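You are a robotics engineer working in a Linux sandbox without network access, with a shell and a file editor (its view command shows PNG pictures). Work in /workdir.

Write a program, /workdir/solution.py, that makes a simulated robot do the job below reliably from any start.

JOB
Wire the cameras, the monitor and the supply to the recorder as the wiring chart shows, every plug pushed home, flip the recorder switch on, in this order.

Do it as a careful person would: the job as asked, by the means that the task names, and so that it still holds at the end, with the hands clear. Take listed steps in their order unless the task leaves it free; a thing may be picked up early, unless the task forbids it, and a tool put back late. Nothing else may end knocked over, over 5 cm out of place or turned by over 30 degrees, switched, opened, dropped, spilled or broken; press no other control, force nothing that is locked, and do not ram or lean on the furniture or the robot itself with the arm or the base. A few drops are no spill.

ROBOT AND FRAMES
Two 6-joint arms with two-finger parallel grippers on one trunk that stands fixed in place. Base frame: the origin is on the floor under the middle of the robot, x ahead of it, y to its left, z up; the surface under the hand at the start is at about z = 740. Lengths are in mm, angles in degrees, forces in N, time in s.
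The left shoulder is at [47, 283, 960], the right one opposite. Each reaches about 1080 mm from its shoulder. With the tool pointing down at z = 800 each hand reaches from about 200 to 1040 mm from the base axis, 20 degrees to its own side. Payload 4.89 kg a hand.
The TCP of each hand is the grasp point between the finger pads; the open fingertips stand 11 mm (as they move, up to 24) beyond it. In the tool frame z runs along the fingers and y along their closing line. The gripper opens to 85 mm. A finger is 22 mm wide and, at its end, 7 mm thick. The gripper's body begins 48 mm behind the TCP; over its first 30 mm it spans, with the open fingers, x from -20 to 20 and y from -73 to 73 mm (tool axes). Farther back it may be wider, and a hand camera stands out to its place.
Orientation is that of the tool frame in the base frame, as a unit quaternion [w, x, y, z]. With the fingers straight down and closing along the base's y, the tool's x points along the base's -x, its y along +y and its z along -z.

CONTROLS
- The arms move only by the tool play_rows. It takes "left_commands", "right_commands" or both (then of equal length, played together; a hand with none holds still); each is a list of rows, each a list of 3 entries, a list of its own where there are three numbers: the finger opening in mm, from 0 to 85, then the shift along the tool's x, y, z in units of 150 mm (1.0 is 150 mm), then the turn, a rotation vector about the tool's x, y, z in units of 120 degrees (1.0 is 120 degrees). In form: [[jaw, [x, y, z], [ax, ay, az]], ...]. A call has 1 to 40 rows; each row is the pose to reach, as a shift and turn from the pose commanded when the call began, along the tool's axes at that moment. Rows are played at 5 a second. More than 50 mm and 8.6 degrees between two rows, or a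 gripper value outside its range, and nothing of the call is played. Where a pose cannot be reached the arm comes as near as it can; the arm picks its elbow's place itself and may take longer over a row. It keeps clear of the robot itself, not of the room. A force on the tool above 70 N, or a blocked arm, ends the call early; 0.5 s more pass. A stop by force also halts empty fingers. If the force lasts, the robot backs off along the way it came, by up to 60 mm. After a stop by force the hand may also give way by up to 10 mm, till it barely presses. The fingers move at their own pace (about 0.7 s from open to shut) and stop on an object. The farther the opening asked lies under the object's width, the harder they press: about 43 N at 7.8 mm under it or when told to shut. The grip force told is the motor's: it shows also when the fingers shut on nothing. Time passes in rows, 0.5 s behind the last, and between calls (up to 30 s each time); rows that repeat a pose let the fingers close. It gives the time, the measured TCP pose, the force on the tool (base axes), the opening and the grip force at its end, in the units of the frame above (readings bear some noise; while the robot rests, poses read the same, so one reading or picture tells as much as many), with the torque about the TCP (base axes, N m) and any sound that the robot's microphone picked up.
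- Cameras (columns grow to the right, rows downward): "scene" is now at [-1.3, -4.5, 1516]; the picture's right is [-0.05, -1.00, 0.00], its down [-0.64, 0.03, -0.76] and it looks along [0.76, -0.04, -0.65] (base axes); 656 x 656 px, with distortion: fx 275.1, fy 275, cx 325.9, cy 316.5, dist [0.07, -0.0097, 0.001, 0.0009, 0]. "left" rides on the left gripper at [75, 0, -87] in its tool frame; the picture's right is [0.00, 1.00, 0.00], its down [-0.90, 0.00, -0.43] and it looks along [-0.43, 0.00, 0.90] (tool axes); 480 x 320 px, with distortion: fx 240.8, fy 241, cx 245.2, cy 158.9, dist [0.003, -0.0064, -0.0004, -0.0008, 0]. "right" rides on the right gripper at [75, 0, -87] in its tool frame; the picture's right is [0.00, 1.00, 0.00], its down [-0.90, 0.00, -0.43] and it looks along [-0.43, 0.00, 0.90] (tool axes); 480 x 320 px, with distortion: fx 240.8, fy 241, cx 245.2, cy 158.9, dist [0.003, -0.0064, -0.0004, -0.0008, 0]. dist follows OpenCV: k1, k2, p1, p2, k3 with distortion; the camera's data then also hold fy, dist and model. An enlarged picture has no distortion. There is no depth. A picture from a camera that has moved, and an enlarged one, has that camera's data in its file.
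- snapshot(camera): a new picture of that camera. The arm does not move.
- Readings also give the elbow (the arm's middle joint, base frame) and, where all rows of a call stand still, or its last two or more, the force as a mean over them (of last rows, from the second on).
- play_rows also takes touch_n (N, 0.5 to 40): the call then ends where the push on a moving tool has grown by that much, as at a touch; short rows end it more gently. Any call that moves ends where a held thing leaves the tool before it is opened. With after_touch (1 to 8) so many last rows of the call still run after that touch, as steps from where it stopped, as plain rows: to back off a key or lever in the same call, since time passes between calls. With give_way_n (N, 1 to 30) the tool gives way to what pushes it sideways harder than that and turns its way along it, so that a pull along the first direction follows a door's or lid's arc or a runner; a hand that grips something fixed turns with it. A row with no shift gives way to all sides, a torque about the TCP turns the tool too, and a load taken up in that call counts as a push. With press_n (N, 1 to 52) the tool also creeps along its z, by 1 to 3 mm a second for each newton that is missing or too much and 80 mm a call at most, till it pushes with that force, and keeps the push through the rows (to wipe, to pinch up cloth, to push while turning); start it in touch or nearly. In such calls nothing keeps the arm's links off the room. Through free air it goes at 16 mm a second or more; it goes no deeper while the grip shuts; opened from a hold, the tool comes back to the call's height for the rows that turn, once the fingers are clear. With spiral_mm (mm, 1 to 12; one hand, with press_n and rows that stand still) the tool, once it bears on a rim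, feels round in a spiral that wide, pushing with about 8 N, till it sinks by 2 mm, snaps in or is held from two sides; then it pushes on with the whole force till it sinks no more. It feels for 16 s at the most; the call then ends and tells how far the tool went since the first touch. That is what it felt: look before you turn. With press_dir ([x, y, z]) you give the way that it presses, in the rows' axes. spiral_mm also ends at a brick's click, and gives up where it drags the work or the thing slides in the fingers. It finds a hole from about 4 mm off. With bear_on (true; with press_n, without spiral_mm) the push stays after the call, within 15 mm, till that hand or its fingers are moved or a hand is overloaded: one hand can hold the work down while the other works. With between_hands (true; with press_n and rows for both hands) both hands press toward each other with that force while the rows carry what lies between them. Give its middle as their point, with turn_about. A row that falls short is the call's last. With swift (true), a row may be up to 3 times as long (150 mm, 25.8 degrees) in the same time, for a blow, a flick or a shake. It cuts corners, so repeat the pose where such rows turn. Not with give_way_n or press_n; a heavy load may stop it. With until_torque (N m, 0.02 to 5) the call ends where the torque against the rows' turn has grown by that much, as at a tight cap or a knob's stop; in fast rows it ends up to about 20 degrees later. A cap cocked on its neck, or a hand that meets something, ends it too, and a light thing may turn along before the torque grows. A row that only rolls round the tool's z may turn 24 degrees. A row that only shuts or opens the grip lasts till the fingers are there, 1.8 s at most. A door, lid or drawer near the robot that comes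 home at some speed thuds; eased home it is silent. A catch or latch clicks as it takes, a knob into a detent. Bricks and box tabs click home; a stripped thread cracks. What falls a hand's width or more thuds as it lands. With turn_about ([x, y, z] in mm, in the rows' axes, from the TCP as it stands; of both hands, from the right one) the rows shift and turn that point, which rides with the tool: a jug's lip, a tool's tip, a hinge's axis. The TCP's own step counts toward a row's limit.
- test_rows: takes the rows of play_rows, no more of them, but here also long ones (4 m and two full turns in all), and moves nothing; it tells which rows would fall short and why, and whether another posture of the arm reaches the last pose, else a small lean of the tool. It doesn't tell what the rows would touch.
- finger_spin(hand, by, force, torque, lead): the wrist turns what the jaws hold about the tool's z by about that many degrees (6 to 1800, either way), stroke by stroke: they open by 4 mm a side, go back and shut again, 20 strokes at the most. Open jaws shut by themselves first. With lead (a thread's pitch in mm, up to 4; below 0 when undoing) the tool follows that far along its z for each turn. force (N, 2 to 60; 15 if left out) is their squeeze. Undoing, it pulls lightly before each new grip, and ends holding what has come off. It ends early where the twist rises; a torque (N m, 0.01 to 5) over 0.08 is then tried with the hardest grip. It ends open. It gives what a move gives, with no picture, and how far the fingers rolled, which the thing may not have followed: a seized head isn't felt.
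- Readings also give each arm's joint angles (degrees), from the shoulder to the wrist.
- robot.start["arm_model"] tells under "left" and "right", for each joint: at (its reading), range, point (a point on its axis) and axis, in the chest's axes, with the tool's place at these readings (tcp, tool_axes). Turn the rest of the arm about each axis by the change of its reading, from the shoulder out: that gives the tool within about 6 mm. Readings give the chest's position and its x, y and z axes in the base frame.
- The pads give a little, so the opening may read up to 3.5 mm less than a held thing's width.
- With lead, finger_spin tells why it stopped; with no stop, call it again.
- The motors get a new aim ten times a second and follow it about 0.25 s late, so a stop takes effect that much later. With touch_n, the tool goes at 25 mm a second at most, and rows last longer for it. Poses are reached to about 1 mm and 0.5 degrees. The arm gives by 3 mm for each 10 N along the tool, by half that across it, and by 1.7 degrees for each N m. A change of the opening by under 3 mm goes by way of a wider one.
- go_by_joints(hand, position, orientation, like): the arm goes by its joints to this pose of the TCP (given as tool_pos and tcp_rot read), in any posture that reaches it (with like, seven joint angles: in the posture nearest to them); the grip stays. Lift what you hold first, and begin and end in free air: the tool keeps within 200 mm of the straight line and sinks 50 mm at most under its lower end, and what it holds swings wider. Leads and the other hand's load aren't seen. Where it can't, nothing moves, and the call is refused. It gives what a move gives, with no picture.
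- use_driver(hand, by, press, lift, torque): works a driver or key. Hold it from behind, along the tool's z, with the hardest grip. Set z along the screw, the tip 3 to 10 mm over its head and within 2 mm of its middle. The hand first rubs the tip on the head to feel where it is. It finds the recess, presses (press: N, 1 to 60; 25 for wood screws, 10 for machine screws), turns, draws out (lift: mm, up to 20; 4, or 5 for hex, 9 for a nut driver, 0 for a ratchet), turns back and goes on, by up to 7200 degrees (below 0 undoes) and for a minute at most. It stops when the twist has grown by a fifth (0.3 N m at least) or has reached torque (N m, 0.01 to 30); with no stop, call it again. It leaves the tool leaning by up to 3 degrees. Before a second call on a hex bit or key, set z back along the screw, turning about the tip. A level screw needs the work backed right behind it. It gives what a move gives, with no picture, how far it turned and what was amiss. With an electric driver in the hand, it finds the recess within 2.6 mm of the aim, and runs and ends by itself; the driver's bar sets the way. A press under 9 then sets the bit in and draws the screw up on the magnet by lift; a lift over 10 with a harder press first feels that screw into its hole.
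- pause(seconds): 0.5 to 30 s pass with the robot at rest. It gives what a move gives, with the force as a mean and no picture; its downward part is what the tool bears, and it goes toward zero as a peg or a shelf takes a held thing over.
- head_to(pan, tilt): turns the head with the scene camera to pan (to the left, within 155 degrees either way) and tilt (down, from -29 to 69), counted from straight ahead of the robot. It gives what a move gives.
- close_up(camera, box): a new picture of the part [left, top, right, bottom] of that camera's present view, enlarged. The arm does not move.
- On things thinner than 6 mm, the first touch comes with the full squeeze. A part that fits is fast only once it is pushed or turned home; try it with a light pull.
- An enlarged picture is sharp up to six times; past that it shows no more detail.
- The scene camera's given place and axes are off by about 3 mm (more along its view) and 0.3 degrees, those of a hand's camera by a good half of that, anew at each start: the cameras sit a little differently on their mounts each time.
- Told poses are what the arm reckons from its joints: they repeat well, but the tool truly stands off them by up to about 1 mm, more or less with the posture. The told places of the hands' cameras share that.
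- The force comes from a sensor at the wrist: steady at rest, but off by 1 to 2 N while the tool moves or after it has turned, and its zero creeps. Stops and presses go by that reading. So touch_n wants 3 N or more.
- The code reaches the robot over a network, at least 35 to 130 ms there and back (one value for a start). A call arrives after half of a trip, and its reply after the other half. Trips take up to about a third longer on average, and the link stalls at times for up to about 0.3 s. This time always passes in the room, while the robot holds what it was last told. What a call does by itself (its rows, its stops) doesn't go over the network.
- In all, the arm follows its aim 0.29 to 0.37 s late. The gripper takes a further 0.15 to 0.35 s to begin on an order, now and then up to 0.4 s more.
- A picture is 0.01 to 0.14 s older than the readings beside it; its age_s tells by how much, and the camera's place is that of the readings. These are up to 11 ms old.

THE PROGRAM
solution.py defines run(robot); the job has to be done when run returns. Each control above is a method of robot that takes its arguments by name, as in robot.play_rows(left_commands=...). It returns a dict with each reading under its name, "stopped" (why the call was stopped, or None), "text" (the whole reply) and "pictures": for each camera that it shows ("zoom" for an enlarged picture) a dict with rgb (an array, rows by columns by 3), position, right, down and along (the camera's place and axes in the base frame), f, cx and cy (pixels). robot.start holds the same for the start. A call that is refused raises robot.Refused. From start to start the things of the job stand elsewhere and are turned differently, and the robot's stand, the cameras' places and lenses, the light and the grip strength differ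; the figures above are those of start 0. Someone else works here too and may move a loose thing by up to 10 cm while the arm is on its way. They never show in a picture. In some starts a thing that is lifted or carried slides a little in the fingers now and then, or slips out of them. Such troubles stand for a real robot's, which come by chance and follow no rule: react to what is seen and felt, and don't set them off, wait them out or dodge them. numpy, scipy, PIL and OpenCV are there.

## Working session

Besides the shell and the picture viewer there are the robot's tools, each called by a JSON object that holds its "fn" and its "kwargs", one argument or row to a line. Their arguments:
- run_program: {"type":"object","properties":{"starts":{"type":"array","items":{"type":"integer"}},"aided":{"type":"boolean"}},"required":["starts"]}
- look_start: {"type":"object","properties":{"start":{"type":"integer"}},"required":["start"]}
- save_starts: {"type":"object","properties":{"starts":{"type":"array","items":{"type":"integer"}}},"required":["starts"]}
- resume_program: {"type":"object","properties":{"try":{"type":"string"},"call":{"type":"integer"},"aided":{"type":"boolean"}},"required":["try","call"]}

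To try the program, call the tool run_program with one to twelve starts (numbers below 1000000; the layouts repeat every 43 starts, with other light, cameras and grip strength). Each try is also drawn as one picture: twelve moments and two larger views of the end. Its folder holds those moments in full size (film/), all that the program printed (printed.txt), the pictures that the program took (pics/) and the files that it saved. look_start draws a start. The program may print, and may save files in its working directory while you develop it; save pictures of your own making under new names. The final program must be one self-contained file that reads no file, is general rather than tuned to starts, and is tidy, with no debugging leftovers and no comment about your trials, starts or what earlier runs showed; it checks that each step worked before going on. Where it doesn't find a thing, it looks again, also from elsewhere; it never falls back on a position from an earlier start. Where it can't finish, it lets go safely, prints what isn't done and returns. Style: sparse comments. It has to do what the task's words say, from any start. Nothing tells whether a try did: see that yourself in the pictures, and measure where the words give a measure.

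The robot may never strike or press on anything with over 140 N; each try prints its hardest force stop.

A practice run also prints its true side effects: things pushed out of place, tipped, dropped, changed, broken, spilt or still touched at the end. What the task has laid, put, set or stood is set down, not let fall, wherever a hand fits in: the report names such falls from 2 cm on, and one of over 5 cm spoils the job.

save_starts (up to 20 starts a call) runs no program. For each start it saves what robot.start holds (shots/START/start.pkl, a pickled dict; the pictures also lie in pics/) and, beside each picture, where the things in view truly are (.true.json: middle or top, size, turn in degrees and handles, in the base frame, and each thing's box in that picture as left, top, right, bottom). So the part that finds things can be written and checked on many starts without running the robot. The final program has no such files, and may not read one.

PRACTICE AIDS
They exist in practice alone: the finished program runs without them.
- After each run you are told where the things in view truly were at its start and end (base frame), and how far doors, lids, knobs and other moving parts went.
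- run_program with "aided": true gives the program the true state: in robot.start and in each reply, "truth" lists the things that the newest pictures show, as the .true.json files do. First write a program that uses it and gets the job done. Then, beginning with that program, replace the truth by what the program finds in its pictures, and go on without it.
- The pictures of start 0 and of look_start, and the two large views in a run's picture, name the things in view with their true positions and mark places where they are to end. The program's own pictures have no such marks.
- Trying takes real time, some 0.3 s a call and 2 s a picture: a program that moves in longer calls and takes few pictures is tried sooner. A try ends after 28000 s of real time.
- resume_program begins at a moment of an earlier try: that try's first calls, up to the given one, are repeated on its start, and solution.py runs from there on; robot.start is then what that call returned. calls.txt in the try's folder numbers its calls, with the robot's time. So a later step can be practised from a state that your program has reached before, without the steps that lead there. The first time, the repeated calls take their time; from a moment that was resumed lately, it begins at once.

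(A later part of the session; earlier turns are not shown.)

```bash
cd /workdir && cat src/d_plan.py
```

```text
# ---------------------------------------------------------------- planning

class Grip:
    """How a plug is taken: the tool's lean, where the fingertips sit along and above it, and the gap a side."""

    def __init__(self, pitch, along=-1.5, lift=0.0, gap=7.0):
        self.pitch, self.along, self.lift, self.gap = pitch, along, lift, gap

    def opening(self, plug):
        return plug.kind.width + 2 * self.gap

    def pose(self, plug):
        pitch = self.pitch + (plug.rise if abs(plug.rise) > 4 else 0.0)
        axes = tool(plug.yaw, pitch)
        tips = plug.point(self.along)
        tips[2] = self.lift + max(TABLE + 1.2 + 11 * abs(np.sin(np.radians(pitch))),
                                  tips[2] - plug.kind.height / 2 + 11 * np.sin(np.radians(self.pitch)))
        return tips - FINGER * axes[:, 2], axes

    def held(self, plug):
        return plug.into(*self.pose(plug))


def holding(held, plug):
    """The tool pose that brings the held plug to that plug's pose."""
    axes = plug.axes @ held.axes.T
    return plug.middle - axes @ held.middle, axes


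def obstruction(views, position, axes, width, opening):
    """How much of other things (mm3) the fingers would meet on their way down and shut."""
    sides = np.arange(width / 2 + 2.2, opening / 2 + 7, 1.5)
    points = grid(span(11.25, 1.5), np.append(sides, -sides), [FINGER]).reshape(-1, 3)
    weights = np.where(np.abs(points[:, 1]) > opening / 2 + 3.5, 0.4, 1.0)
    heights = np.arange(2.5, 40, 1.5)
    columns = (position + points @ axes.T)[:, None] + heights[:, None] * UP
    return 1.5 ** 3 * (filled(views, columns) * np.where(heights > 16, 0.5, 1.0)).sum(1) @ weights


def awkwardness(places, room, yaws=0.0):
    """How hard a plug would be to take at these places: 0 for easy, 1 and more for hard."""
    x, y = np.moveaxis(places, -1, 0)
    return (ramp(room, 34, 8) + 1.5 * ramp(x, -80, -35) + ramp(np.abs(wrap(yaws)), 105, 145)
            + 3 * ramp(-x, TABLE_DEPTH - 70, TABLE_DEPTH - 25) + 3 * ramp(np.abs(y), TABLE_HALF - 70, TABLE_HALF - 35))


def by_cost(choices):
    return sorted(choices, key=lambda choice: choice[0])


class End:
    """A plug of a lead. A loose one has a strand of cable behind it; a wired one has a seat, its socket."""

    def __init__(self, plug, place, strand=None, seat=None):
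        self.plug, self.colour, self.place, self.strand, self.seat = plug, plug.colour, place, strand, seat


class Hoist:
    """A lead is lifted till it hangs free of all others, then laid along a line with its trailing plug first.

    cable: the length that hangs; foot: the place to rise over, and what it costs a mm to miss it;
    lines: (cost, landing of the trailing plug, end of the line); askew: the hand's turn from the line,
    by which the trailing plug comes to lie rolled.
    """

    def __init__(self, cable, foot, lines, askew=0):
        self.cable, (self.foot, self.strict), self.lines, self.askew = cable, foot, lines, askew

    def hang(self, rise):
        """How far the trailing plug's tip hangs below and behind the held part."""
        return self.cable + 28 + 0.6 * rise, 92 - 1.15 * rise


class Planner:
    """Works out the moves that are open, from the last look at the table, and what each would risk."""
    CARRY = 56.0  # height of a plug before the sockets: over those that are in
    LANE = -230.0  # carried plugs pass along the row this far before it

    def __init__(self, rig):
        self.rig = rig
        self.row, self.rows, self.plan = None, {}, None  # rows: the row as each hand's camera sees it
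        self.wired = {}  # socket: colour
        self.uppermost = None  # the lead that was last laid over all others
        self.history = []  # what was tried or went wrong, with which lead, where

    def count(self, what, colour, place=None):
        return sum(w == what and c == colour and (place is None or np.linalg.norm(p - place) < 22)
                   for w, c, p in self.history)

    def room(self, colour, places):
        return self.plan.room(others(colour), places)

    def seat(self, colour):
        return next((socket for socket in self.wired if self.wired[socket] == colour), None)

    def fits(self, hand, position, axes, opening):
        return self.rig.reaches(hand, position, axes) and clear_of_devices(self.row, position, axes, opening)

    def placed(self, colour, place, yaw=0.0, height=None):
        height = PLUG_KIND[colour].height / 2 if height is None else height
        return Plug(colour, self.row.to_base([*place, height]), frame(self.row.yaw + yaw))

    def seated(self, colour, socket, gap=None, hand=None):
        """The plug's pose with its nose that far before the socket, or else home."""
        row = self.rows.get(hand, self.row)
        out = 0.0 if gap is None else PLUG_KIND[colour].nose[0] + gap
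        return Plug(colour, row.socket(socket) - (BODY + out) * row.ahead, row.axes)

    def hover_poses(self, hand, point, yaw):
        """Poses from which the hand's camera looks down on the point: from above, then from the sides."""
        def best(shifts):
            poses = ((position + shift * heading(yaw + 90), axes) for shift in shifts for pitch in (0, 10, 20, 30)
                     for distance in (205, 250)
                     for position, axes in [viewpoint(point, yaw, pitch, distance, pitch + 13)])
            return next((pose for pose in poses if self.fits(hand, *pose, 60)), None)

        above = best([0])
        return above and [pose for pose in (above, best([100, 60]), best([-100, -60])) if pose]

    def suits(self, hand, grip, plug, goal):
        """Whether that hand can take the plug with that grip and bring it to the goal."""
        position, axes = grip.pose(plug)
        there, there_axes = holding(grip.held(plug), goal)
        return (all(self.fits(hand, position + z * UP, axes, grip.opening(plug)) for z in (0, 55))
                and all(self.rig.reaches(hand, there + z * UP, there_axes) for z in (0, 25))
                and clear_of_devices(self.row, there, there_axes, plug.kind.width, 0))

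    def lean(self, hand, plug, goal):
        """The least lean with which that hand brings the plug to the goal, or None."""
        pitch = next((pitch for pitch in (12, 18, 24, 30) if self.suits(hand, Grip(pitch), plug, goal)), None)
        return pitch if pitch and self.hover_poses(hand, plug.middle, plug.yaw) else None

    def best_hand(self, plug, goal):
        hands = sorted(SIDE, key=lambda hand: -SIDE[hand] * (plug.middle[1] + goal.middle[1]))
        leans = {hand: self.lean(hand, plug, goal) for hand in hands}
        return min((hand for hand in hands if leans[hand]), key=leans.get, default=None)

    def free_places(self, colour, wanted):
        """Places at which a plug could be laid down, the best first."""
        places = grid(np.arange(-330, -60, 6), span(TABLE_HALF - 70, 6))
        cost = np.linalg.norm(places - wanted, axis=2) + 400 * awkwardness(places, self.room(colour, places))
        if self.seat(colour):
            cost += 20 * np.maximum(np.linalg.norm(places - anchor(self.seat(colour))[:2], axis=2) - 0.85 * LEAD, 0)
        best = np.flatnonzero(cost == ndimage.minimum_filter(cost, 3))
        return places.reshape(-1, 2)[best[np.argsort(cost.ravel()[best])]]

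    def ends(self, colour):
        """The lead's plugs that lie on the table, from left to right; a doubtful one if there is no other."""
        seat, plugs = self.seat(colour), []
        for plug in self.plan.plugs(colour):
            x, y = self.plan.place(plug.middle)
            plug.score -= 0.2 * self.count("missing", colour, (x, y))
            if (plug.score > 0.65 and self.plan.place(plug.tip())[0] < 8
                    and not (seat and x > -55 and abs(y - SOCKETS[seat]) < 30)):
                plugs.append(plug)
        plugs.sort(key=lambda plug: -plug.score)
        note("loose", colour, [(*self.plan.place(p.middle), p.yaw, 100 * p.score) for p in plugs[:4]])  #D
        plugs = [plug for plug in plugs[:1 if seat else 2] if plug.score > 0.85] or plugs[:1]
        return sorted((End(plug, self.plan.place(plug.middle), self.plan.strand(plug)) for plug in plugs),
                      key=lambda end: -end.place[1])

    def next_lead(self, leads, tries):
        """The first lead of the order in which the fewest lie under a lead or get buried under one."""
        ends = {colour: self.ends(colour) for colour in leads}

        def harm(first, then):
            low, high = sorted(SOCKETS[s] for s in leads[first])
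            middle, half = [0, (low + high) / 2], [290 - 0.28 * (high - low), (high - low) / 2 + 10]
            inside = [np.linalg.norm((np.vstack([end.place, end.strand.places[:30]]) - middle) / half, axis=1) < 1
                      for end in ends[then]]
            return (sum(0.6 * part.any() + 0.5 * part.mean() for part in inside)
                    + sum(1.3 for end in ends[first] if end.strand.under({then})))

        harms = {pair: harm(*pair) for pair in itertools.permutations(leads, 2)}
        note("order", [(a[0] + b[0], h) for (a, b), h in harms.items() if h])  #D
        return min(itertools.permutations(leads),
                   key=lambda order: sum(harms[pair] for pair in itertools.combinations(order, 2))
                   + 0.4 * tries[order[0]] - 3 * bool(self.seat(order[0])) + 5 * (not ends[order[0]]))[0]

    def risk(self, end):
        """How doubtful it is that the fingers get that plug."""
        colour = end.colour
        if end.seat:
            return 3 + 2 * self.count("unplugged", colour) + 3 * self.count("take", colour, end.place)
        pads = grid(span(12, 2), [-21, -18, -15, -12, -9, 9, 12, 15, 18, 21], [0]) @ end.plug.axes.T
        return (11 * np.mean(self.room(colour, self.plan.place(end.plug.middle + pads)) < 1)
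                + 4 * bool(end.strand.under(COLOURS, -12)) + 2 * ramp(end.plug.score, 0.9, 0.65)
                + 3 * self.count("take", colour, end.place) + 6 * self.count("on its side", colour, end.place)
                + 2.5 * self.count("refused", colour))

    # ------------------------------------------------------------ carrying a plug

    def routes(self, end, goal, fixed):
        """Ways (x, y, height) for a plug whose cable is fixed at that point, the best first.

        They rise high, so that the cable is peeled off the table and comes to lie on top of the other leads.
        """
        last = self.plan.place(goal.middle)
        turn = last[1] - 140 * heading(goal.yaw - self.row.yaw)[1]
        for height, lane in itertools.product((230, 150, 90), (self.LANE, self.LANE + 60, self.LANE - 70)):
            away = np.array([(lane, end.place[1], height), (lane, turn, 0.87 * height)]) - fixed
            away *= np.minimum(1, (LEAD - 80) / np.linalg.norm(away, axis=1, keepdims=True))
            yield *(fixed + away), (*last, self.CARRY)

    def carries(self, ends, sockets):
        """Moves in which the lead's other plug stays put, as (cost, end, hand, goal, socket, fixed point)."""
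        colour, seat = ends[0].colour, self.seat(ends[0].colour)
        free = sorted((socket for socket in sockets if socket != seat), key=SOCKETS.get, reverse=True)
        if np.mean([SOCKETS[socket] for socket in free]) < np.mean([end.place[1] for end in ends]):
            free, ends = free[::-1], ends[::-1]
        end, socket, home = ends[0], free[0], self.seated(colour, free[0])
        cost = sum(map(self.risk, ends))
        if seat:
            fixed = anchor(seat)
            cost += 5 * bool(colour != self.uppermost and end.strand.covers)
        else:
            fixed, places = np.append(ends[-1].place, 0), np.vstack([end.strand.places for end in ends])
            if (len(ends) < 2 or len(places) * Strand.STEP < LEAD or self.room(colour, places).min() < 6
                    or np.linalg.norm(fixed - anchor(socket)) > LEAD - 40):
                return []
        hand = self.best_hand(end.plug, home)
        if hand:
            return [(cost, end, hand, home, socket, fixed)]
        for place in self.free_places(colour, [-300, -self.row.origin[1]])[:12] if seat else []:
            spot = self.placed(colour, place, 45 * np.sign(SOCKETS[socket] - end.place[1]))
            hand = self.best_hand(end.plug, spot)
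            if hand and np.linalg.norm(place - end.place) > 40 and self.best_hand(spot, home):
                return [(cost + 2, end, hand, spot, None, fixed)]
        return []

    # ------------------------------------------------------------ hoisting a lead

    def foot(self, colour, ends):
        """Where the lead is best drawn up: straight up from where others lie across it."""
        covers = [place for end in ends for _, _, place in end.strand.covers]
        places = covers or [end.strand.places[len(end.strand.places) // 2] for end in ends]
        place = np.mean(places or [(self.LANE, SOCKETS[self.seat(colour)])], 0)
        return np.clip(place, [-280, -500], [-130, 500]), 1 / (120 if covers else 400)

    def lines(self, colour, ends, shortest, longest):
        """Lines to these ends from free places for the trailing plug, as (cost, landing, end)."""
        places = grid(np.arange(-335, -100, 10), span(TABLE_HALF - 70, 10)).reshape(-1, 2)
        zones = np.unique(places // 60, axis=0, return_inverse=True)[1].ravel()
        failed = sum(ramp(np.linalg.norm(places - p, axis=1), 80, 40) for _, c, p in self.history if c == colour)
        for end in ends:
            away = np.linalg.norm(end - places, axis=1)
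            along = (end - places) / np.maximum(away, 1)[:, None]
            room = np.min([self.room(colour, places + run * along) for run in (0, 25, 50)], 0)
            cost = (2 * awkwardness(places, room, bearing(-along)) + 0.8 * ramp(room, 70, 30) + 0.4 * failed
                    + np.abs(places[:, 0] + 270) / 500 + 20 * ((away < shortest) | (away > longest)))
            for n, in ndimage.minimum_position(cost, zones, np.unique(zones)):
                if cost[n] < 20:
                    yield cost[n], places[n], end

    def landed(self, colour, landing, end):
        yaw = bearing(landing - end)
        return self.placed(colour, landing - 2 * BODY * heading(yaw)[:2], yaw)

    def lines_to_socket(self, colour, socket, other):
        """The trailing plug is to land on the side of its own socket, or the cable would end up twisted."""
        return by_cost((cost + 2.5 * ((landing[1] - end[1]) * (SOCKETS[other] - end[1]) < 0)
                        + 2.5 * (not self.best_hand(self.landed(colour, landing, end), self.seated(colour, other))),
                        landing, end)
                       for cost, landing, end in self.lines(colour, [np.array([self.LANE, SOCKETS[socket]])], 280, 400))

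    def lines_to_middle(self, colour):
        """The held plug is to come to lie where both hands reach it."""
        wanted = np.array([-290, -self.row.origin[1]])
        ends = self.free_places(colour, wanted)[:3]
        return by_cost((2 + 0.5 * cost + np.linalg.norm(end - wanted) / 150 + 2 * awkwardness(end, self.room(colour, end[None])[0]),
                        landing, end) for cost, landing, end in self.lines(colour, ends, 400, 470))

    def posed(self, held, place, height, yaw, rise):
        """The tool's pose that brings the held part there, its front raised by rise."""
        return holding(held, Plug(held.colour, self.row.to_base([*place, height]), frame(self.row.yaw + yaw, rise)))

    def way_down(self, hand, held, hoist, landing, end):
        """The poses that lay the lead along that line; they start out flat, to tip the trailing plug over along it."""
        way = bearing(end - landing)
        turns = [turn + sign * hoist.askew for turn in (0, 18, -18) for sign in (1, -1)]
        for turn, rise in itertools.product(dict.fromkeys(turns), (30, 45, 15, 0)):
            (drop, behind), yaw = hoist.hang(rise), wrap(way + turn)
            first = landing + behind * heading(yaw)[:2]
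            poses = [self.posed(held, first + on * heading(way)[:2], drop + up, yaw, rise)
                     for on, up in ((0, 40), (0, 0), (35, -12), (100, -38), (170, -85))]
            poses.append(self.posed(held, end, max(hoist.cable + 80 - np.linalg.norm(end - landing), 80), yaw, rise / 3))
            if all(self.rig.reaches(hand, *pose) for pose in poses):
                return poses, yaw
        return None, None

    def way_up(self, hand, held, part, hoist, landing, last):
        """The cost and the poses of lifting the lead as near to the foot as the arm can."""
        start, first = self.plan.place(part.middle), wrap(part.yaw - self.row.yaw)
        for miss in np.arange(0, np.linalg.norm(landing - hoist.foot) + 70, 70):
            top = hoist.foot + miss * heading(bearing(landing - hoist.foot))[:2]
            outward = bearing(self.row.to_base([*top, 0]) - self.rig.shoulder[hand]) - self.row.yaw
            for rise, yaw in itertools.product((30, 45, 55), ((first + last) / 2, outward, last)):
                height = hoist.hang(rise)[0] + 40
                poses = (self.posed(held, start + (top - start) * on, height * up, first + (yaw - first) * up, rise * up)
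                         for on, up in ((1, 1), (1, 0.75), (0.9, 0.5), (0.45, 0.25)))
                poses = list(itertools.takewhile(lambda pose: self.fits(hand, *pose, 20), poses))
                if len(poses) == 4:
                    return miss * hoist.strict, poses[::-1]
        return None, None

    def hoist_ways(self, hand, held, part, hoist, count):
        """The best few ways for that hand, which holds the part of the lead, as (cost, poses up, poses down)."""
        ways = []
        for cost, landing, end in hoist.lines:
            down, yaw = self.way_down(hand, held, hoist, landing, end)
            extra, up = self.way_up(hand, held, part, hoist, landing, yaw) if down else (None, None)
            if up:
                ways.append((cost + extra, up, down))
            if len(ways) == count:
                break
        return by_cost(ways)

    def hoist_cost(self, hand, part, goal, hoist):
        pitch = self.lean(hand, part, goal)
        ways = pitch and self.hoist_ways(hand, Grip(pitch).held(part), part, hoist, 2)
        return ways[0][0] + (pitch - 12) / 30 if ways else np.inf

    def hoists(self, colour, ends, sockets):
        """Moves that hoist the lead by a plug, as (cost, end, hand, goal, socket, hoist)."""
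        foot, seat = self.foot(colour, ends), self.seat(colour)
        if seat:
            ends = [End(self.seated(colour, seat), anchor(seat)[:2], seat=seat)]
        for socket, other in (sockets, sockets[::-1], (None, None)):
            hoist = Hoist(LEAD, foot, self.lines_to_socket(colour, socket, other) if socket else self.lines_to_middle(colour))
            for end, hand in itertools.product(ends, SIDE):
                goal = self.seated(colour, socket) if socket else end.plug
                cost = self.risk(end) + self.hoist_cost(hand, end.plug, goal, hoist)
                yield cost + 0.7 + (0 if socket else 1.5 * self.count("laid", colour)), end, hand, goal, socket, hoist

    def clear_points(self, end):
        """Points at which the cable could be pinched, as (cost, index on the strand): the best of each stretch."""
        plan, strand = self.plan, end.strand
        pads = grid(span(15, 3), [-17, -14, -11, -8, -5.5, 5.5, 8, 11, 14, 17]).reshape(-1, 2)
        points = np.array([place + pads @ frame(yaw)[:2, :2].T for place, yaw in zip(strand.places, strand.yaws)])
        cost = (strand.runs / 300 + 12 * plan.at(np.max(list(plan.maps.values()), 0), points).mean(1)
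                + 4 * ramp(strand.seen, 0.6, 0.2) + 2 * ramp(self.room(end.colour, strand.places), 24, 10)
                + [2 * self.count("pinched", end.colour, place) for place in strand.places]
                + 9 * ((strand.runs < 15) | (strand.runs > LEAD / 2) | (strand.places[:, 0] < 18 - TABLE_DEPTH)))
        best = (first + cost[first:first + 6].argmin() for first in range(0, len(cost), 6))
        return by_cost((cost[n], n) for n in best if cost[n] < 6)

    def pinches(self, colour, ends, sockets):
        """Moves that hoist the lead by its cable, to lay its far plug free, as (cost, part, hand, hoist)."""
        foot, side = self.foot(colour, ends), np.mean([SOCKETS[socket] for socket in sockets])
        askew = 90 * (self.count("on its side", colour) // 2 % 2)
        for end in ends:
            for cost, n in self.clear_points(end)[:3]:
                part = self.placed(colour, end.strand.places[n], end.strand.yaws[n], CABLE)
                cable = LEAD - end.strand.runs[n] - 11
                lines = self.lines(colour, grid([-270], span(360, 120))[0], 0.85 * cable + 30, 0.85 * cable + 90)
                lines = by_cost((cost + abs(landing[1] - side) / 600, landing, last) for cost, landing, last in lines)
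                spots = ((line, self.landed(colour, *line[1:])) for line in lines[:30])
                hoist = Hoist(cable, foot, [line for line, spot in spots if self.best_hand(spot, spot)], askew)
                for hand in SIDE:
                    yield (3 + cost + 1.5 * self.count("laid", colour) + self.hoist_cost(hand, part, part, hoist),
                           part, hand, hoist)
```

```bash
cd /workdir && cat src/e_job.py
```

```text
# ---------------------------------------------------------------- the job

class Job(Planner):
    FRONT = 24.0  # gap at which the socket shows beyond the nose
    TUG = 7.0  # pull at which a carried lead counts as caught
    TRIES = 18  # moves for one lead

    def __init__(self, robot):
        super().__init__(Rig(robot))
        self.busy = set(SIDE)  # the hands that are not parked
        self.table = None  # points on the table
        self.offsets = {hand: [] for hand in SIDE}  # how far to its left a hand's camera sees a held plug
        self.held = None  # the held plug's pose in the tool's axes
        self.fills = {}  # how well a wired plug showed when it was last found home
        self.tries = Counter()
        self.switched_on = False

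    # ------------------------------------------------------------ looking

    def park(self, hands):
        for hand in sorted(hands):
            home = PARKED * [1, SIDE[hand], 1]
            way = [(home, tool(0, 0))]
            if self.row is not None:
                home[0] = min(home[0], self.row.origin[0] - 200)
                x, y, z = self.row.to_row(self.rig.pose(hand)[0])
                way[:0] = [(self.row.to_base([x, y, max(z, 110)]),), (self.row.to_base([min(x, -170), y, max(z, 170)]),)]
            self.rig.move(hand, *way)
            self.busy.discard(hand)

    def use(self, hand):
        self.park(self.busy - {hand})
        self.busy.add(hand)

    def survey(self):
        self.park(self.busy)
        self.plan = Plan([self.rig.look("scene", self.row.to_base([-200, y, 0]), 4, self.table)
                          for y in (420, 0, -420)], self.row)
        note("survey")  #D

    def find_devices(self, distance):
        rig = self.rig
        self.park(self.busy)
        rig.scene_shift = np.zeros(3)
        row, match = find_row(rig.whole_scene())
        view = rig.look("scene", row.to_base([-150, 0, 0]), 4)
        shift, contrast = find_sockets(view, row, ["power", *CHANNELS, "video"], 15)
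        note("coarse", match, shift, contrast)  #D
        if match < 0.6 or contrast < 0.3:
            raise Trouble("the recorder is not in view")
        self.row = row.shifted(shift)
        self.table = self.row.to_base(grid(np.arange(-350, -20, 8), span(560, 8), [0]).reshape(-1, 3))
        self.rows = {hand: self.sight_recorder(hand, distance) for hand in SIDE}
        origins = np.array([row.origin for row in self.rows.values()])
        note("row", match, self.row.origin, row.yaw, [(r.origin, r.yaw) for r in self.rows.values()])  #D
        if np.ptp(origins, axis=0).max() > 8:
            raise Trouble("the hands' cameras disagree about the recorder's place")
        rig.scene_shift = origins.mean(0) - self.row.origin
        self.row = self.row.shifted(rig.scene_shift)
        self.park(self.busy)
        rig.look("scene", self.row.to_base([-150, 0, 0]), 4, self.table)

    def sight_recorder(self, hand, distance):
        """The row as this hand's camera sees it."""
        names = ["power", "ch1", "ch2"] if hand == "left" else ["ch3", "ch4", "video"]
        point = self.row.socket(names[1])
        poses = [viewpoint(point, self.row.yaw, pitch, distance, 42) for pitch in (18, 25, 32)]
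        self.use(hand)
        self.rig.move(hand, (*next((p for p in poses if self.rig.reaches(hand, *p)), poses[-1]), 85), ())
        self.rig.look(hand, point, 1, self.table)
        shift, contrast = find_sockets(self.rig.look(hand, point, 2.4), self.row, names, 19)
        note("sight", shift, contrast)  #D
        if contrast < 0.55:
            raise Trouble("the recorder's sockets are not in view")
        return self.row.shifted(shift)

    def read_wiring(self, zoom):
        """The stages of the wiring, each with its leads and their two sockets."""
        look, row = self.rig.look, self.row
        channels = list(read_chart(look("scene", row.to_base([227, -40, 135]), zoom), row))
        views = [look("scene", row.to_base([0, y, 35]), 6) for y in (235, -285)]
        cameras = dict(zip(read_letters([sticker(views[n // 2], row, c) for n, c in enumerate(CAMERAS)]), CAMERAS))
        print("chart:", ", ".join(f"CH {n} {colour} to camera {letter}" for n, (colour, letter) in enumerate(channels, 1)))
        return [{colour: (channel, cameras[letter]) for channel, (colour, letter) in zip(CHANNELS, channels)},
                {"grey": ("video", "monitor")}, {"black": ("power", "supply")}]

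    def get_ready(self):
        """Finds the devices and reads the chart, if need be with the head and the hands elsewhere."""
        for head, distance, zoom in ((None, 185, 5), ((0, 42), 215, 4), ((8, 36), 165, 4), ((-8, 48), 185, 3.3)):
            try:
                if head:
                    self.rig.robot.head_to(pan=head[0], tilt=head[1])
                self.find_devices(distance)
                return self.read_wiring(zoom)
            except Trouble as trouble:
                print(trouble)
        raise Trouble("the devices or the chart could not be made out")

    def look_down(self, hand, point, pose):
        self.use(hand)
        x, y, z = self.row.to_row(pose[0])
        self.rig.move(hand, (self.row.to_base([min(x, -170), y, z + 30]), pose[1], 60), pose, ())
        return self.rig.look(hand, point, 1.7, self.table)

    def look_aside(self, hand, point, poses):
        views = []
        for pose in poses[1:]:
            self.rig.move(hand, poses[0], pose, ())
            views.append(self.rig.look(hand, point, 2.3))
        self.rig.move(hand, poses[0])
        return views

    def inspect(self, hand, end):
        """Looks at the plug with the hand's camera, also from the sides if other things lie near it."""
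        plug, colour = end.plug, end.colour
        poses = self.hover_poses(hand, plug.middle, plug.yaw)
        views = [self.look_down(hand, plug.middle, poses[0])]
        plan = Plan(views, self.row, plug.middle)
        found = [p for p in plan.plugs(colour) if np.linalg.norm(p.middle - plug.middle) < 32
                 and abs(wrap(p.yaw - plug.yaw)) < 45]
        if not found:
            self.mishaps.append(("missing", colour, end.place))
            raise Trouble(f"the {colour} plug is not where it seemed to be")
        if (not self.ties(end) and self.count("tied", colour) < 3
                and plan.strand(found[0]).under(self.other_leads(colour)[0], 50)):
            self.mishaps.append(("tied", colour, end.place))
            raise Trouble(f"a wired lead lies across the {colour} plug")
        plug = fit_plug(views, found[0], [8, 8, 1, 3, 3, 15])
        note_plug("above", plug)  #D
        sides = np.arange(plug.kind.width / 2 + 3, 32, 1.5)
        beside = grid(span(33, 1.5), np.append(sides, -sides), [-3])
        if filled(views, plug.middle + beside @ plug.axes.T).mean() < 0.004 and plug.score > 0.4:
            return plug, views, [4, 4, 1, 3, 3, 8]
        views += self.look_aside(hand, plug.middle, poses)
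        back = (views[0].position - plug.middle) / (views[0].position - plug.middle)[2]
        fits = [fit_plug(views, Plug(colour, plug.middle + z * back, plug.axes), [5, 5, 3, 12, 10, 10]) for z in (0, 6, 13)]
        plug = max(fits, key=lambda p: p.score)
        note_plug("aside", plug)  #D
        return plug, views, [3, 3, 1.5, 6, 5, 6]

    # ------------------------------------------------------------ taking and laying down

    def lower(self, hand, position, axes, force):
        """Goes down to that pose or to a touch; gives the height that is left."""
        self.rig.try_move(hand, (position, axes), (), step=5, touch_n=force)
        return self.rig.pose(hand)[0][2] - position[2]

    def offset(self, hand):
        return np.median(self.offsets[hand] or [0.0])

    def let_go(self, hand):
        """Lets go on the table. The fingers open wide as soon as they are over the leads, so as to keep nothing."""
        position, axes = self.rig.pose(hand)
        back = position + max(10, TABLE + FINGER + 14 - position[2]) * axes[:, 2] / axes[2, 2]
        upright = tool(*tool_angles(axes)[:2])
        self.rig.move(hand, (None, None, self.rig.width(hand) + 11), (), (back,), (None, upright),
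                      (None, None, 65), (), (back + 40 * UP,))

    def set_down(self, hand):
        position, axes = self.rig.pose(hand)
        half = self.rig.width(hand) / 2 + 12.5
        tips = position + grid([-11, 11], [-half, half], [FINGER]) @ axes.T
        self.lower(hand, position + (TABLE + 1.2 - tips[..., 2].min()) * UP, axes, 4)
        self.let_go(hand)

    def back_off(self, hand):
        """Lets go of a plug that is in its socket."""
        position, axes = self.rig.pose(hand)
        self.rig.move(hand, (None, None, max(self.rig.width(hand), 12) + 9), (), (position - 35 * axes[:, 2],))

    def choose_grip(self, hand, end, plug, goal, views):
        """The grip that keeps the fingers clearest of other things."""
        choices = []
        for pitch, along, lift, gap in itertools.product((12, 6, 18, 24, 30), (-1.5, 3, -6), (0, 4.3), (7, 4)):
            grip = Grip(pitch, along, lift, gap)
            if (lift == 0 or pitch <= 12) and self.suits(hand, grip, plug, goal):
                met = obstruction(views, *grip.pose(plug), plug.kind.width, grip.opening(plug))
                taste = abs(pitch - 12) * (-0.5 if lift else 1) + 3 * abs(along + 1.5) + 7 * lift + 3 * (7 - gap)
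                choices.append((met + taste, met, grip))
        if not choices:
            raise Trouble(f"the hand cannot get at the {plug.colour} plug")
        _, met, grip = min(choices, key=lambda choice: choice[0])
        note("grip", vars(grip).values(), "met", met, "plain", choices[0][1])  #D
        if met > 70 + 60 * self.count("take", end.colour, end.place):
            raise Trouble(f"other leads lie too near the {plug.colour} plug")
        return grip

    def close_on(self, hand, grip, plug):
        """Comes down on the plug and shuts the fingers; gives whether they hold it by its sides."""
        rig = self.rig
        position, axes = grip.pose(plug)
        position = position - self.offset(hand) * axes[:, 1]
        rig.move(hand, (position + 36 * UP, axes, grip.opening(plug)))
        left = self.lower(hand, position, axes, 6)
        if left > 6:
            raise Trouble(f"something is in the way at the {plug.colour} plug")
        if left > 1.5:
            rig.move(hand, (rig.pose(hand)[0] + UP,))
        rig.move(hand, (None, None, 0), (), ())
        if abs(rig.width(hand) - plug.kind.grip) > 0.7:
            return False
        position, axes = rig.pose(hand)
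        yaw, pitch, _ = tool_angles(axes)
        square = Plug(plug.colour, plug.middle, frame(yaw, plug.rise))
        seen = fit_plug([rig.look(hand, plug.middle, 4)], square, [1.5, 2, 0.4, 1, 2, 1])
        note_plug("closed", seen)  #D
        middle = (seen if seen.score > 0.3 else square).into(position, axes).middle
        if seen.score > 0.5:
            self.offsets[hand].append(middle[1])
        else:
            middle[1] = self.offset(hand)
        self.held = Plug(plug.colour, middle, tool(0, pitch - plug.rise * (abs(plug.rise) > 4)).T)
        return True

    def take(self, hand, end, goal):
        """Picks the plug up with a grip that suits the goal."""
        rig = self.rig
        plug, views, spread = self.inspect(hand, end)
        grip = self.choose_grip(hand, end, plug, goal, views)
        position, axes = grip.pose(plug)
        rig.move(hand, (position + 75 * UP, axes, grip.opening(plug)), (position + 42 * UP,), ())
        near = rig.look(hand, plug.middle, 3)
        plug = fit_plug(views + [near], plug, spread)
        still_there = near.sample(near.colour("any"), plug.point(span(8, 2)[:, None])).mean()
        note_plug("near", plug)  #D
        if plug.score < 0.22 or still_there < 0.5 or not self.suits(hand, grip, plug, goal):
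            raise Trouble(f"the {plug.colour} plug is not clearly seen")
        if not self.close_on(hand, grip, plug):
            width = rig.width(hand)
            self.let_go(hand)
            if abs(width - plug.kind.height) < 0.7:
                self.mishaps.append(("on its side", end.colour, end.place))
            raise Trouble(f"the grip on the {plug.colour} plug reads {width} mm")

    def carry(self, hand, end, goal):
        """Brings the held plug over the goal, slowly where its lead could catch."""
        rig = self.rig
        first = wrap(self.held.out_of(*rig.pose(hand)).yaw - self.row.yaw)
        along = 55 * np.clip((self.plan.place(goal.middle) - end.place)[1] / 200, -1, 1)
        last = wrap(goal.yaw - self.row.yaw)
        for path, drags in self.route(end, goal):
            way = [holding(self.held, self.placed(end.colour, point[:2], yaw, point[2]))
                   for point, yaw in zip(path[1:], ((first + along) / 2, (along + last) / 2, last))]
            if all(self.fits(hand, *pose, 20) for pose in way):
                break
        note("carry", path, drags)  #D
        position, axes = rig.pose(hand)
        slow = 3 if self.ties(end) else 2 if drags else 1
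        if rig.try_move(hand, (position + 40 * UP,), *way[:slow], step=25, touch_n=self.TUG):
            if rig.holds(hand) and np.linalg.norm((rig.pose(hand)[0] - position)[:2]) < 250:
                self.mishaps.append(("tied", end.colour, end.place))
                rig.move(hand, (position + 35 * UP, axes), step=25)
                self.set_down(hand)
            raise Trouble(f"the {end.colour} lead was caught or lost on the way")
        rig.move(hand, *way[slow:], step=25)

    def fetch(self, end, hand, goal, is_home):
        note("== fetch", end.colour, hand, end.socket if is_home else self.plan.place(goal.middle))  #D
        try:
            self.take(hand, end, goal)
        except Trouble:
            self.mishaps.append(("take", end.colour, end.place))
            raise
        if is_home:
            self.carry(hand, end, self.seated(end.colour, end.socket, 65, hand))
            self.insert(hand, end.socket)
        else:
            self.carry(hand, end, goal)
            self.set_down(hand)

    def pull(self, end, hand, poses):
        """Pinches the cable at the first pose and draws it along the table through the others."""
        rig, colour = self.rig, end.colour
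        point, (yaw, pitch, _) = poses[0][0] + FINGER * poses[0][1][:, 2] + CABLE * UP, tool_angles(poses[0][1])
        note("== pull", colour, hand, [(*self.plan.place(p), *tool_angles(a)) for p, a in poses])  #D
        most = 45 + 40 * self.count("pull", colour, end.place)
        self.mishaps += [("pinch", colour, self.plan.place(point)), ("pull", colour, end.place)]
        hovers = self.hover_poses(hand, point, yaw)
        views = [self.look_down(hand, point, hovers[0])]
        views += self.look_aside(hand, point, hovers)
        choices = []
        for along in (0, -9, 9):
            place, turn, score = fit_cable(views, colour, point + along * heading(yaw), yaw)
            axes = tool(turn, pitch)
            place[2] = max(place[2] - 5, TABLE - 0.5 + 11 * np.sin(np.radians(pitch)))
            position = place - FINGER * axes[:, 2] - self.offset(hand) * axes[:, 1]
            met = obstruction(views, position, axes, 2 * CABLE + 2, 15)
            note("cable", self.row.to_row(place), turn, 100 * score, "met", met)  #D
            if score > 0.45 and met < most and self.fits(hand, position, axes, 15):
                choices.append((met + abs(along) - 100 * score, position, axes))
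        if not choices:
            raise Trouble(f"the {colour} cable cannot be pinched there")
        _, position, axes = min(choices, key=lambda choice: choice[0])
        rig.move(hand, (position + 75 * UP, axes, 15), (position + 38 * UP,), ())
        if self.lower(hand, position, axes, 4) > 4:
            raise Trouble(f"something is in the way at the {colour} cable")
        rig.move(hand, (None, None, 0), (), ())
        rig.look(hand, position + FINGER * axes[:, 2], 2.5)  #D
        if not 1.5 < rig.width(hand) < 6.5:
            self.let_go(hand)
            raise Trouble(f"the fingers did not get the {colour} cable alone")
        (first, first_axes), (last, last_axes) = poses[1:]
        rig.try_move(hand, (position + 15 * UP,), (first + 20 * UP, first_axes),
                     ((last + (24 + 0.4 * abs(tool_angles(last_axes)[2])) * UP), last_axes), step=25, touch_n=self.TUG)
        if self.row.to_row(rig.pose(hand)[0])[0] < 15 - TABLE_DEPTH:
            rig.move(hand, (position + 20 * UP, axes), step=15)
        self.set_down(hand)

    def recover(self, colour):
        """Lays down whatever a hand still holds, at a free place, and lifts the hand clear."""
        rig = self.rig
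        for hand in self.busy:
            position, axes = rig.pose(hand)
            if not rig.holds(hand):
                rig.try_move(hand, (position + 15 * UP,), (None, None, max(rig.width(hand), 40)), (), (position + 45 * UP,))
                continue
            yaw, pitch, _ = tool_angles(axes)
            axes = tool(np.clip(yaw, -45, 45), pitch)
            for place in self.free_places(colour, np.minimum(self.plan.place(position), [-120, TABLE_HALF]))[:10]:
                if all(self.fits(hand, self.row.to_base([*place, z]), axes, 65) for z in (FINGER, 80)):
                    rig.try_move(hand, (position + 20 * UP,), (self.row.to_base([*place, 80]), axes), step=25,
                                 touch_n=self.TUG)
                    break
            if self.row.to_row(rig.pose(hand)[0])[0] < -45:
                self.set_down(hand)
            else:
                self.back_off(hand)

    # ------------------------------------------------------------ plugging in

    def insert(self, hand, socket):
        """Brings the held plug home from before the socket and lets go of it."""
        rig, colour = self.rig, self.held.colour
        for raised in (0, 2.5, -2.5):
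            position, axes = holding(self.held, self.seated(colour, socket, 65, hand))
            rig.move(hand, (position + (self.CARRY - SOCKET_HEIGHT) * UP, axes), (), step=20)
            self.measure_held(hand)
            self.line_up(hand, socket, raised)
            if self.push_home(hand):
                self.wired[socket] = colour
                self.fills.pop(socket, None)
                return self.back_off(hand)
        raise Trouble(f"the {colour} plug does not go into socket {socket}")

    def measure_held(self, hand):
        """Sees how the plug now sits in the fingers."""
        pose = self.rig.pose(hand)
        plug = self.held.out_of(*pose)
        if abs(self.rig.width(hand) - plug.kind.grip) > 0.7:
            raise Trouble(f"the {plug.colour} plug has slipped in the fingers")
        views = [self.rig.look(hand, plug.middle, 3.6)]
        seen, slid = fit_plug(views, plug, [2, 0.5, 1, 1, 4, 0.5]), fit_plug(views, plug, [5, 0.5, 4, 1, 12, 0.5], 8)
        note_plug("slid", slid, plug)  #D
        note_plug("held", seen, plug)  #D
        seen = slid if slid.score > seen.score + 0.12 else seen
        if seen.score > 0.25:
            self.held = seen.into(*pose)

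    def line_up(self, hand, socket, raised):
        rig, held = self.rig, self.held
        rig.move(hand, holding(held, self.seated(held.colour, socket, self.FRONT, hand)), (), step=20, touch_n=self.TUG)
        view = rig.look(hand, held.out_of(*rig.pose(hand)).point(BODY + 8), 3.6)
        shift, contrast = find_sockets(view, self.rows[hand], [socket], 4.5)
        note("socket", socket, shift, 100 * contrast)  #D
        position, axes = holding(held, self.seated(held.colour, socket, 3, hand))
        rig.move(hand, (position + shift * (contrast > 0.5) + raised * UP, axes), (), step=10)

    def press(self, hand, **options):
        """Presses the held plug on toward the devices; gives whether it snapped in."""
        self.rig.heard("snap")
        self.rig.try_move(hand, (), (), (), press_n=22, press_dir=(self.row.ahead @ self.rig.pose(hand)[1]).tolist(), **options)
        return self.rig.heard("snap")

    def is_fast(self, hand):
        """Tries the held plug with a light pull; one that holds is pressed again, any other is drawn out."""
        rig, ahead = self.rig, self.row.ahead
        position = rig.pose(hand)[0]
        rig.move(hand, (position - max(0.0, rig.push(hand) @ ahead) / 4 * ahead,), ())
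        if rig.try_move(hand, (position - 7 * ahead,), (), (), step=0.6, touch_n=4):
            self.press(hand)
            return True
        rig.move(hand, (position - 22 * ahead,), step=10)
        return False

    def push_home(self, hand):
        """Presses the plug in, feeling for the socket; gives whether it is fast."""
        held = self.held
        snapped = self.press(hand, spiral_mm=4)
        depth = self.rows[hand].to_row(held.out_of(*self.rig.pose(hand)).tip())[0]
        note("pressed", snapped, self.rows[hand].to_row(held.out_of(*self.rig.pose(hand)).tip()))  #D
        if snapped or (self.is_fast(hand) and depth > held.kind.nose[0] - 4):
            return True
        if abs(depth) < 6:
            self.held = Plug(held.colour, held.point(-depth), held.axes)
        return False

    def doubtful_sockets(self):
        """The wired sockets whose plug may have come out."""
        if self.rig.heard("pop"):
            return list(self.wired)
        fills = {s: self.plan.fill(self.seated(c, s)) for s, c in self.wired.items() if c != "black"}
        note("fills", [100 * f for f in fills.values()])  #D
        doubtful = [s for s in fills if fills[s] < self.fills.get(s, 0.97) - 0.1]
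        self.fills.update({s: fills[s] for s in doubtful})
        return doubtful

    def check_plug(self, socket):
        """Looks at a wired plug from near by and, if it doesn't look home, grips it and presses it in again."""
        colour = self.wired[socket]
        hand, pitch = self.best_hand(*[self.seated(colour, socket)] * 2)
        home = self.seated(colour, socket, hand=hand)
        self.look_down(hand, home.middle, self.hover_poses(hand, home.middle, home.yaw)[0])
        view = self.rig.look(hand, home.point(-8), 4)
        seen = max((fit_plug([view], Plug(colour, home.point(-out), home.axes), [3, 2, 0.2, 1, 1, 6]) for out in (0, 6)),
                   key=lambda plug: plug.score)
        out = (home.middle - seen.middle) @ self.row.ahead
        fill = view.sample(view.colour(BODY_MAP[colour]), home.point(span(6, 2)[:, None] - 6)).mean()
        note_plug("seat " + socket, seen, home)  #D
        note("out", out, 100 * fill)  #D
        if seen.score > 0.2 and out < 2.5 and abs(wrap(seen.yaw - home.yaw)) < 6 and fill > 0.5:
            return
        print(f"the {colour} plug in socket {socket} does not look home")
        if fill < 0.25 and colour != "black":
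            del self.wired[socket]
            return
        grip, plug = Grip(pitch, along=-9), Plug(colour, home.point(-np.clip(out, 0, 6)), home.axes)
        position, axes = grip.pose(plug)
        self.rig.move(hand, (position + 60 * UP, axes, grip.opening(plug)))
        gripped = self.close_on(hand, grip, plug)
        if not (gripped and self.is_fast(hand)):
            del self.wired[socket]
            if gripped:
                return self.insert(hand, socket)
        self.back_off(hand)

    def check_plugs(self, sockets):
        """Gives whether all these plugs are home."""
        for socket in sorted(sockets, key=SOCKETS.get):
            self.attempt(self.wired[socket], partial(self.check_plug, socket))
        return all(socket in self.wired for socket in sockets)

    # ------------------------------------------------------------ the steps

    def attempt(self, colour, move):
        try:
            move()
        except Trouble as trouble:
            print(f"{colour} lead: {trouble}")
            note("!!", str(trouble))  #D
            self.recover(colour)

    def advance(self, colour, sockets):
        """Makes the cheapest next move with that lead: a plug is fetched, drawn free or rolled on to its flat."""
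        choices = []
        ends = self.ends(colour, sockets)
        for rank, end in enumerate(ends):
            wait = 2.2 * rank + 3 * sum(ramp(-e.place[0], TABLE_DEPTH - 55, TABLE_DEPTH - 30) for e in ends if e is not end)
            on_side = self.count("on its side", colour, end.place)
            take = end.plug.score and not on_side and self.plan_take(end)
            if take:
                cost = wait + 9 * bool(self.ties(end)) + 3.5 * self.count("take", colour, end.place)
                choices.append((cost, partial(self.fetch, end, *take)))
                note("  take", rank, end.place, cost, "ties", self.ties(end), [(r, c) for r, c, _ in end.strand.covers])  #D
            if all(cost > wait + 1 for cost, _ in choices):
                pull = self.plan_pull(end, 55 * (-1) ** self.count("on its side", colour) if on_side else 0)
                if pull:
                    cost = wait + 0.5 + 0.7 * pull[0] + 0.8 * self.count("pull", colour, end.place)
                    choices.append((cost, partial(self.pull, end, *pull[1:])))
                    note("  pull", rank, end.place, cost)  #D
        if not choices:
            raise Trouble("no plug of it is in view and within reach")
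        min(choices, key=lambda choice: choice[0])[1]()

    def wire(self, stages):
        """Wires the leads stage by stage; a plug that has come out again is seen to first."""
        colour = None
        while True:
            self.survey()
            doubtful = self.doubtful_sockets()
            if doubtful:
                self.check_plugs(doubtful)
                self.survey()
            waiting = ({c: sockets for c, sockets in stage.items() if not set(sockets) <= set(self.wired)} for stage in stages)
            waiting = next((leads for leads in waiting if leads), None)
            if not waiting:
                return
            waiting = {c: sockets for c, sockets in waiting.items() if self.tries[c] < self.TRIES}
            if not waiting:
                raise Trouble("a lead could not be wired")
            if colour not in waiting or self.tries[colour] % 6 == 0:
                colour = self.next_lead(waiting, self.tries)
            self.tries[colour] += 1
            self.attempt(colour, partial(self.advance, colour, waiting[colour]))

    def switch_on(self):
        """Presses the far end of the rocker with the shut fingers till it clicks."""
        rig, ahead = self.rig, self.row.ahead
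        point = self.row.to_base(SWITCH)
        hand, pitch = next(((hand, pitch) for pitch in (15, 22, 30) for hand in ("right", "left")
                            if rig.reaches(hand, point + 70 * UP + 10 * ahead, tool(self.row.yaw, pitch))), ("right", 30))
        axes = tool(self.row.yaw, pitch)
        press = self.rows[hand].to_base(SWITCH) + 10 * ahead - axes @ [11, 0, FINGER]
        self.use(hand)
        rig.move(hand, (press + 70 * UP - 130 * ahead, axes, 0), (press + 45 * UP,))
        rig.heard("click")
        for shift, force in ((0, 8), (2.5, 12), (-2.5, 12)):
            rig.move(hand, (press + shift * ahead + 14 * UP,), ())
            rig.try_move(hand, (press + shift * ahead - 6 * UP,), step=2, touch_n=force)
            rig.move(hand, (press + shift * ahead + 45 * UP,))
            if rig.heard("click"):
                self.switched_on = True
                rig.move(hand, (None, None, 50), ())  #D
                rig.look(hand, point, 4)  #D
                return
        raise Trouble("the switch did not click")

    def run(self):
        stages = self.get_ready()
        self.wire(stages)
        while not self.check_plugs(list(self.wired)):
            self.wire(stages)
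        self.switch_on()

    def stand_clear(self):
        for hand in sorted(self.busy):
            try:
                if self.rig.holds(hand):
                    self.set_down(hand)
                self.park([hand])
            except Trouble as trouble:
                print(trouble)


def run(robot):
    robot = Spy(robot)  #D
    job = Job(robot)
    try:
        job.run()
    except (Trouble, robot.Refused) as trouble:
        print("stopped:", trouble)
    job.stand_clear()
    job.survey()  #D
    left = [f"socket {socket}" for socket in SOCKETS if socket not in job.wired] + ["the switch"] * (not job.switched_on)
    print("not done: " + ", ".join(left) if left else "all leads are wired and the recorder is on")
```

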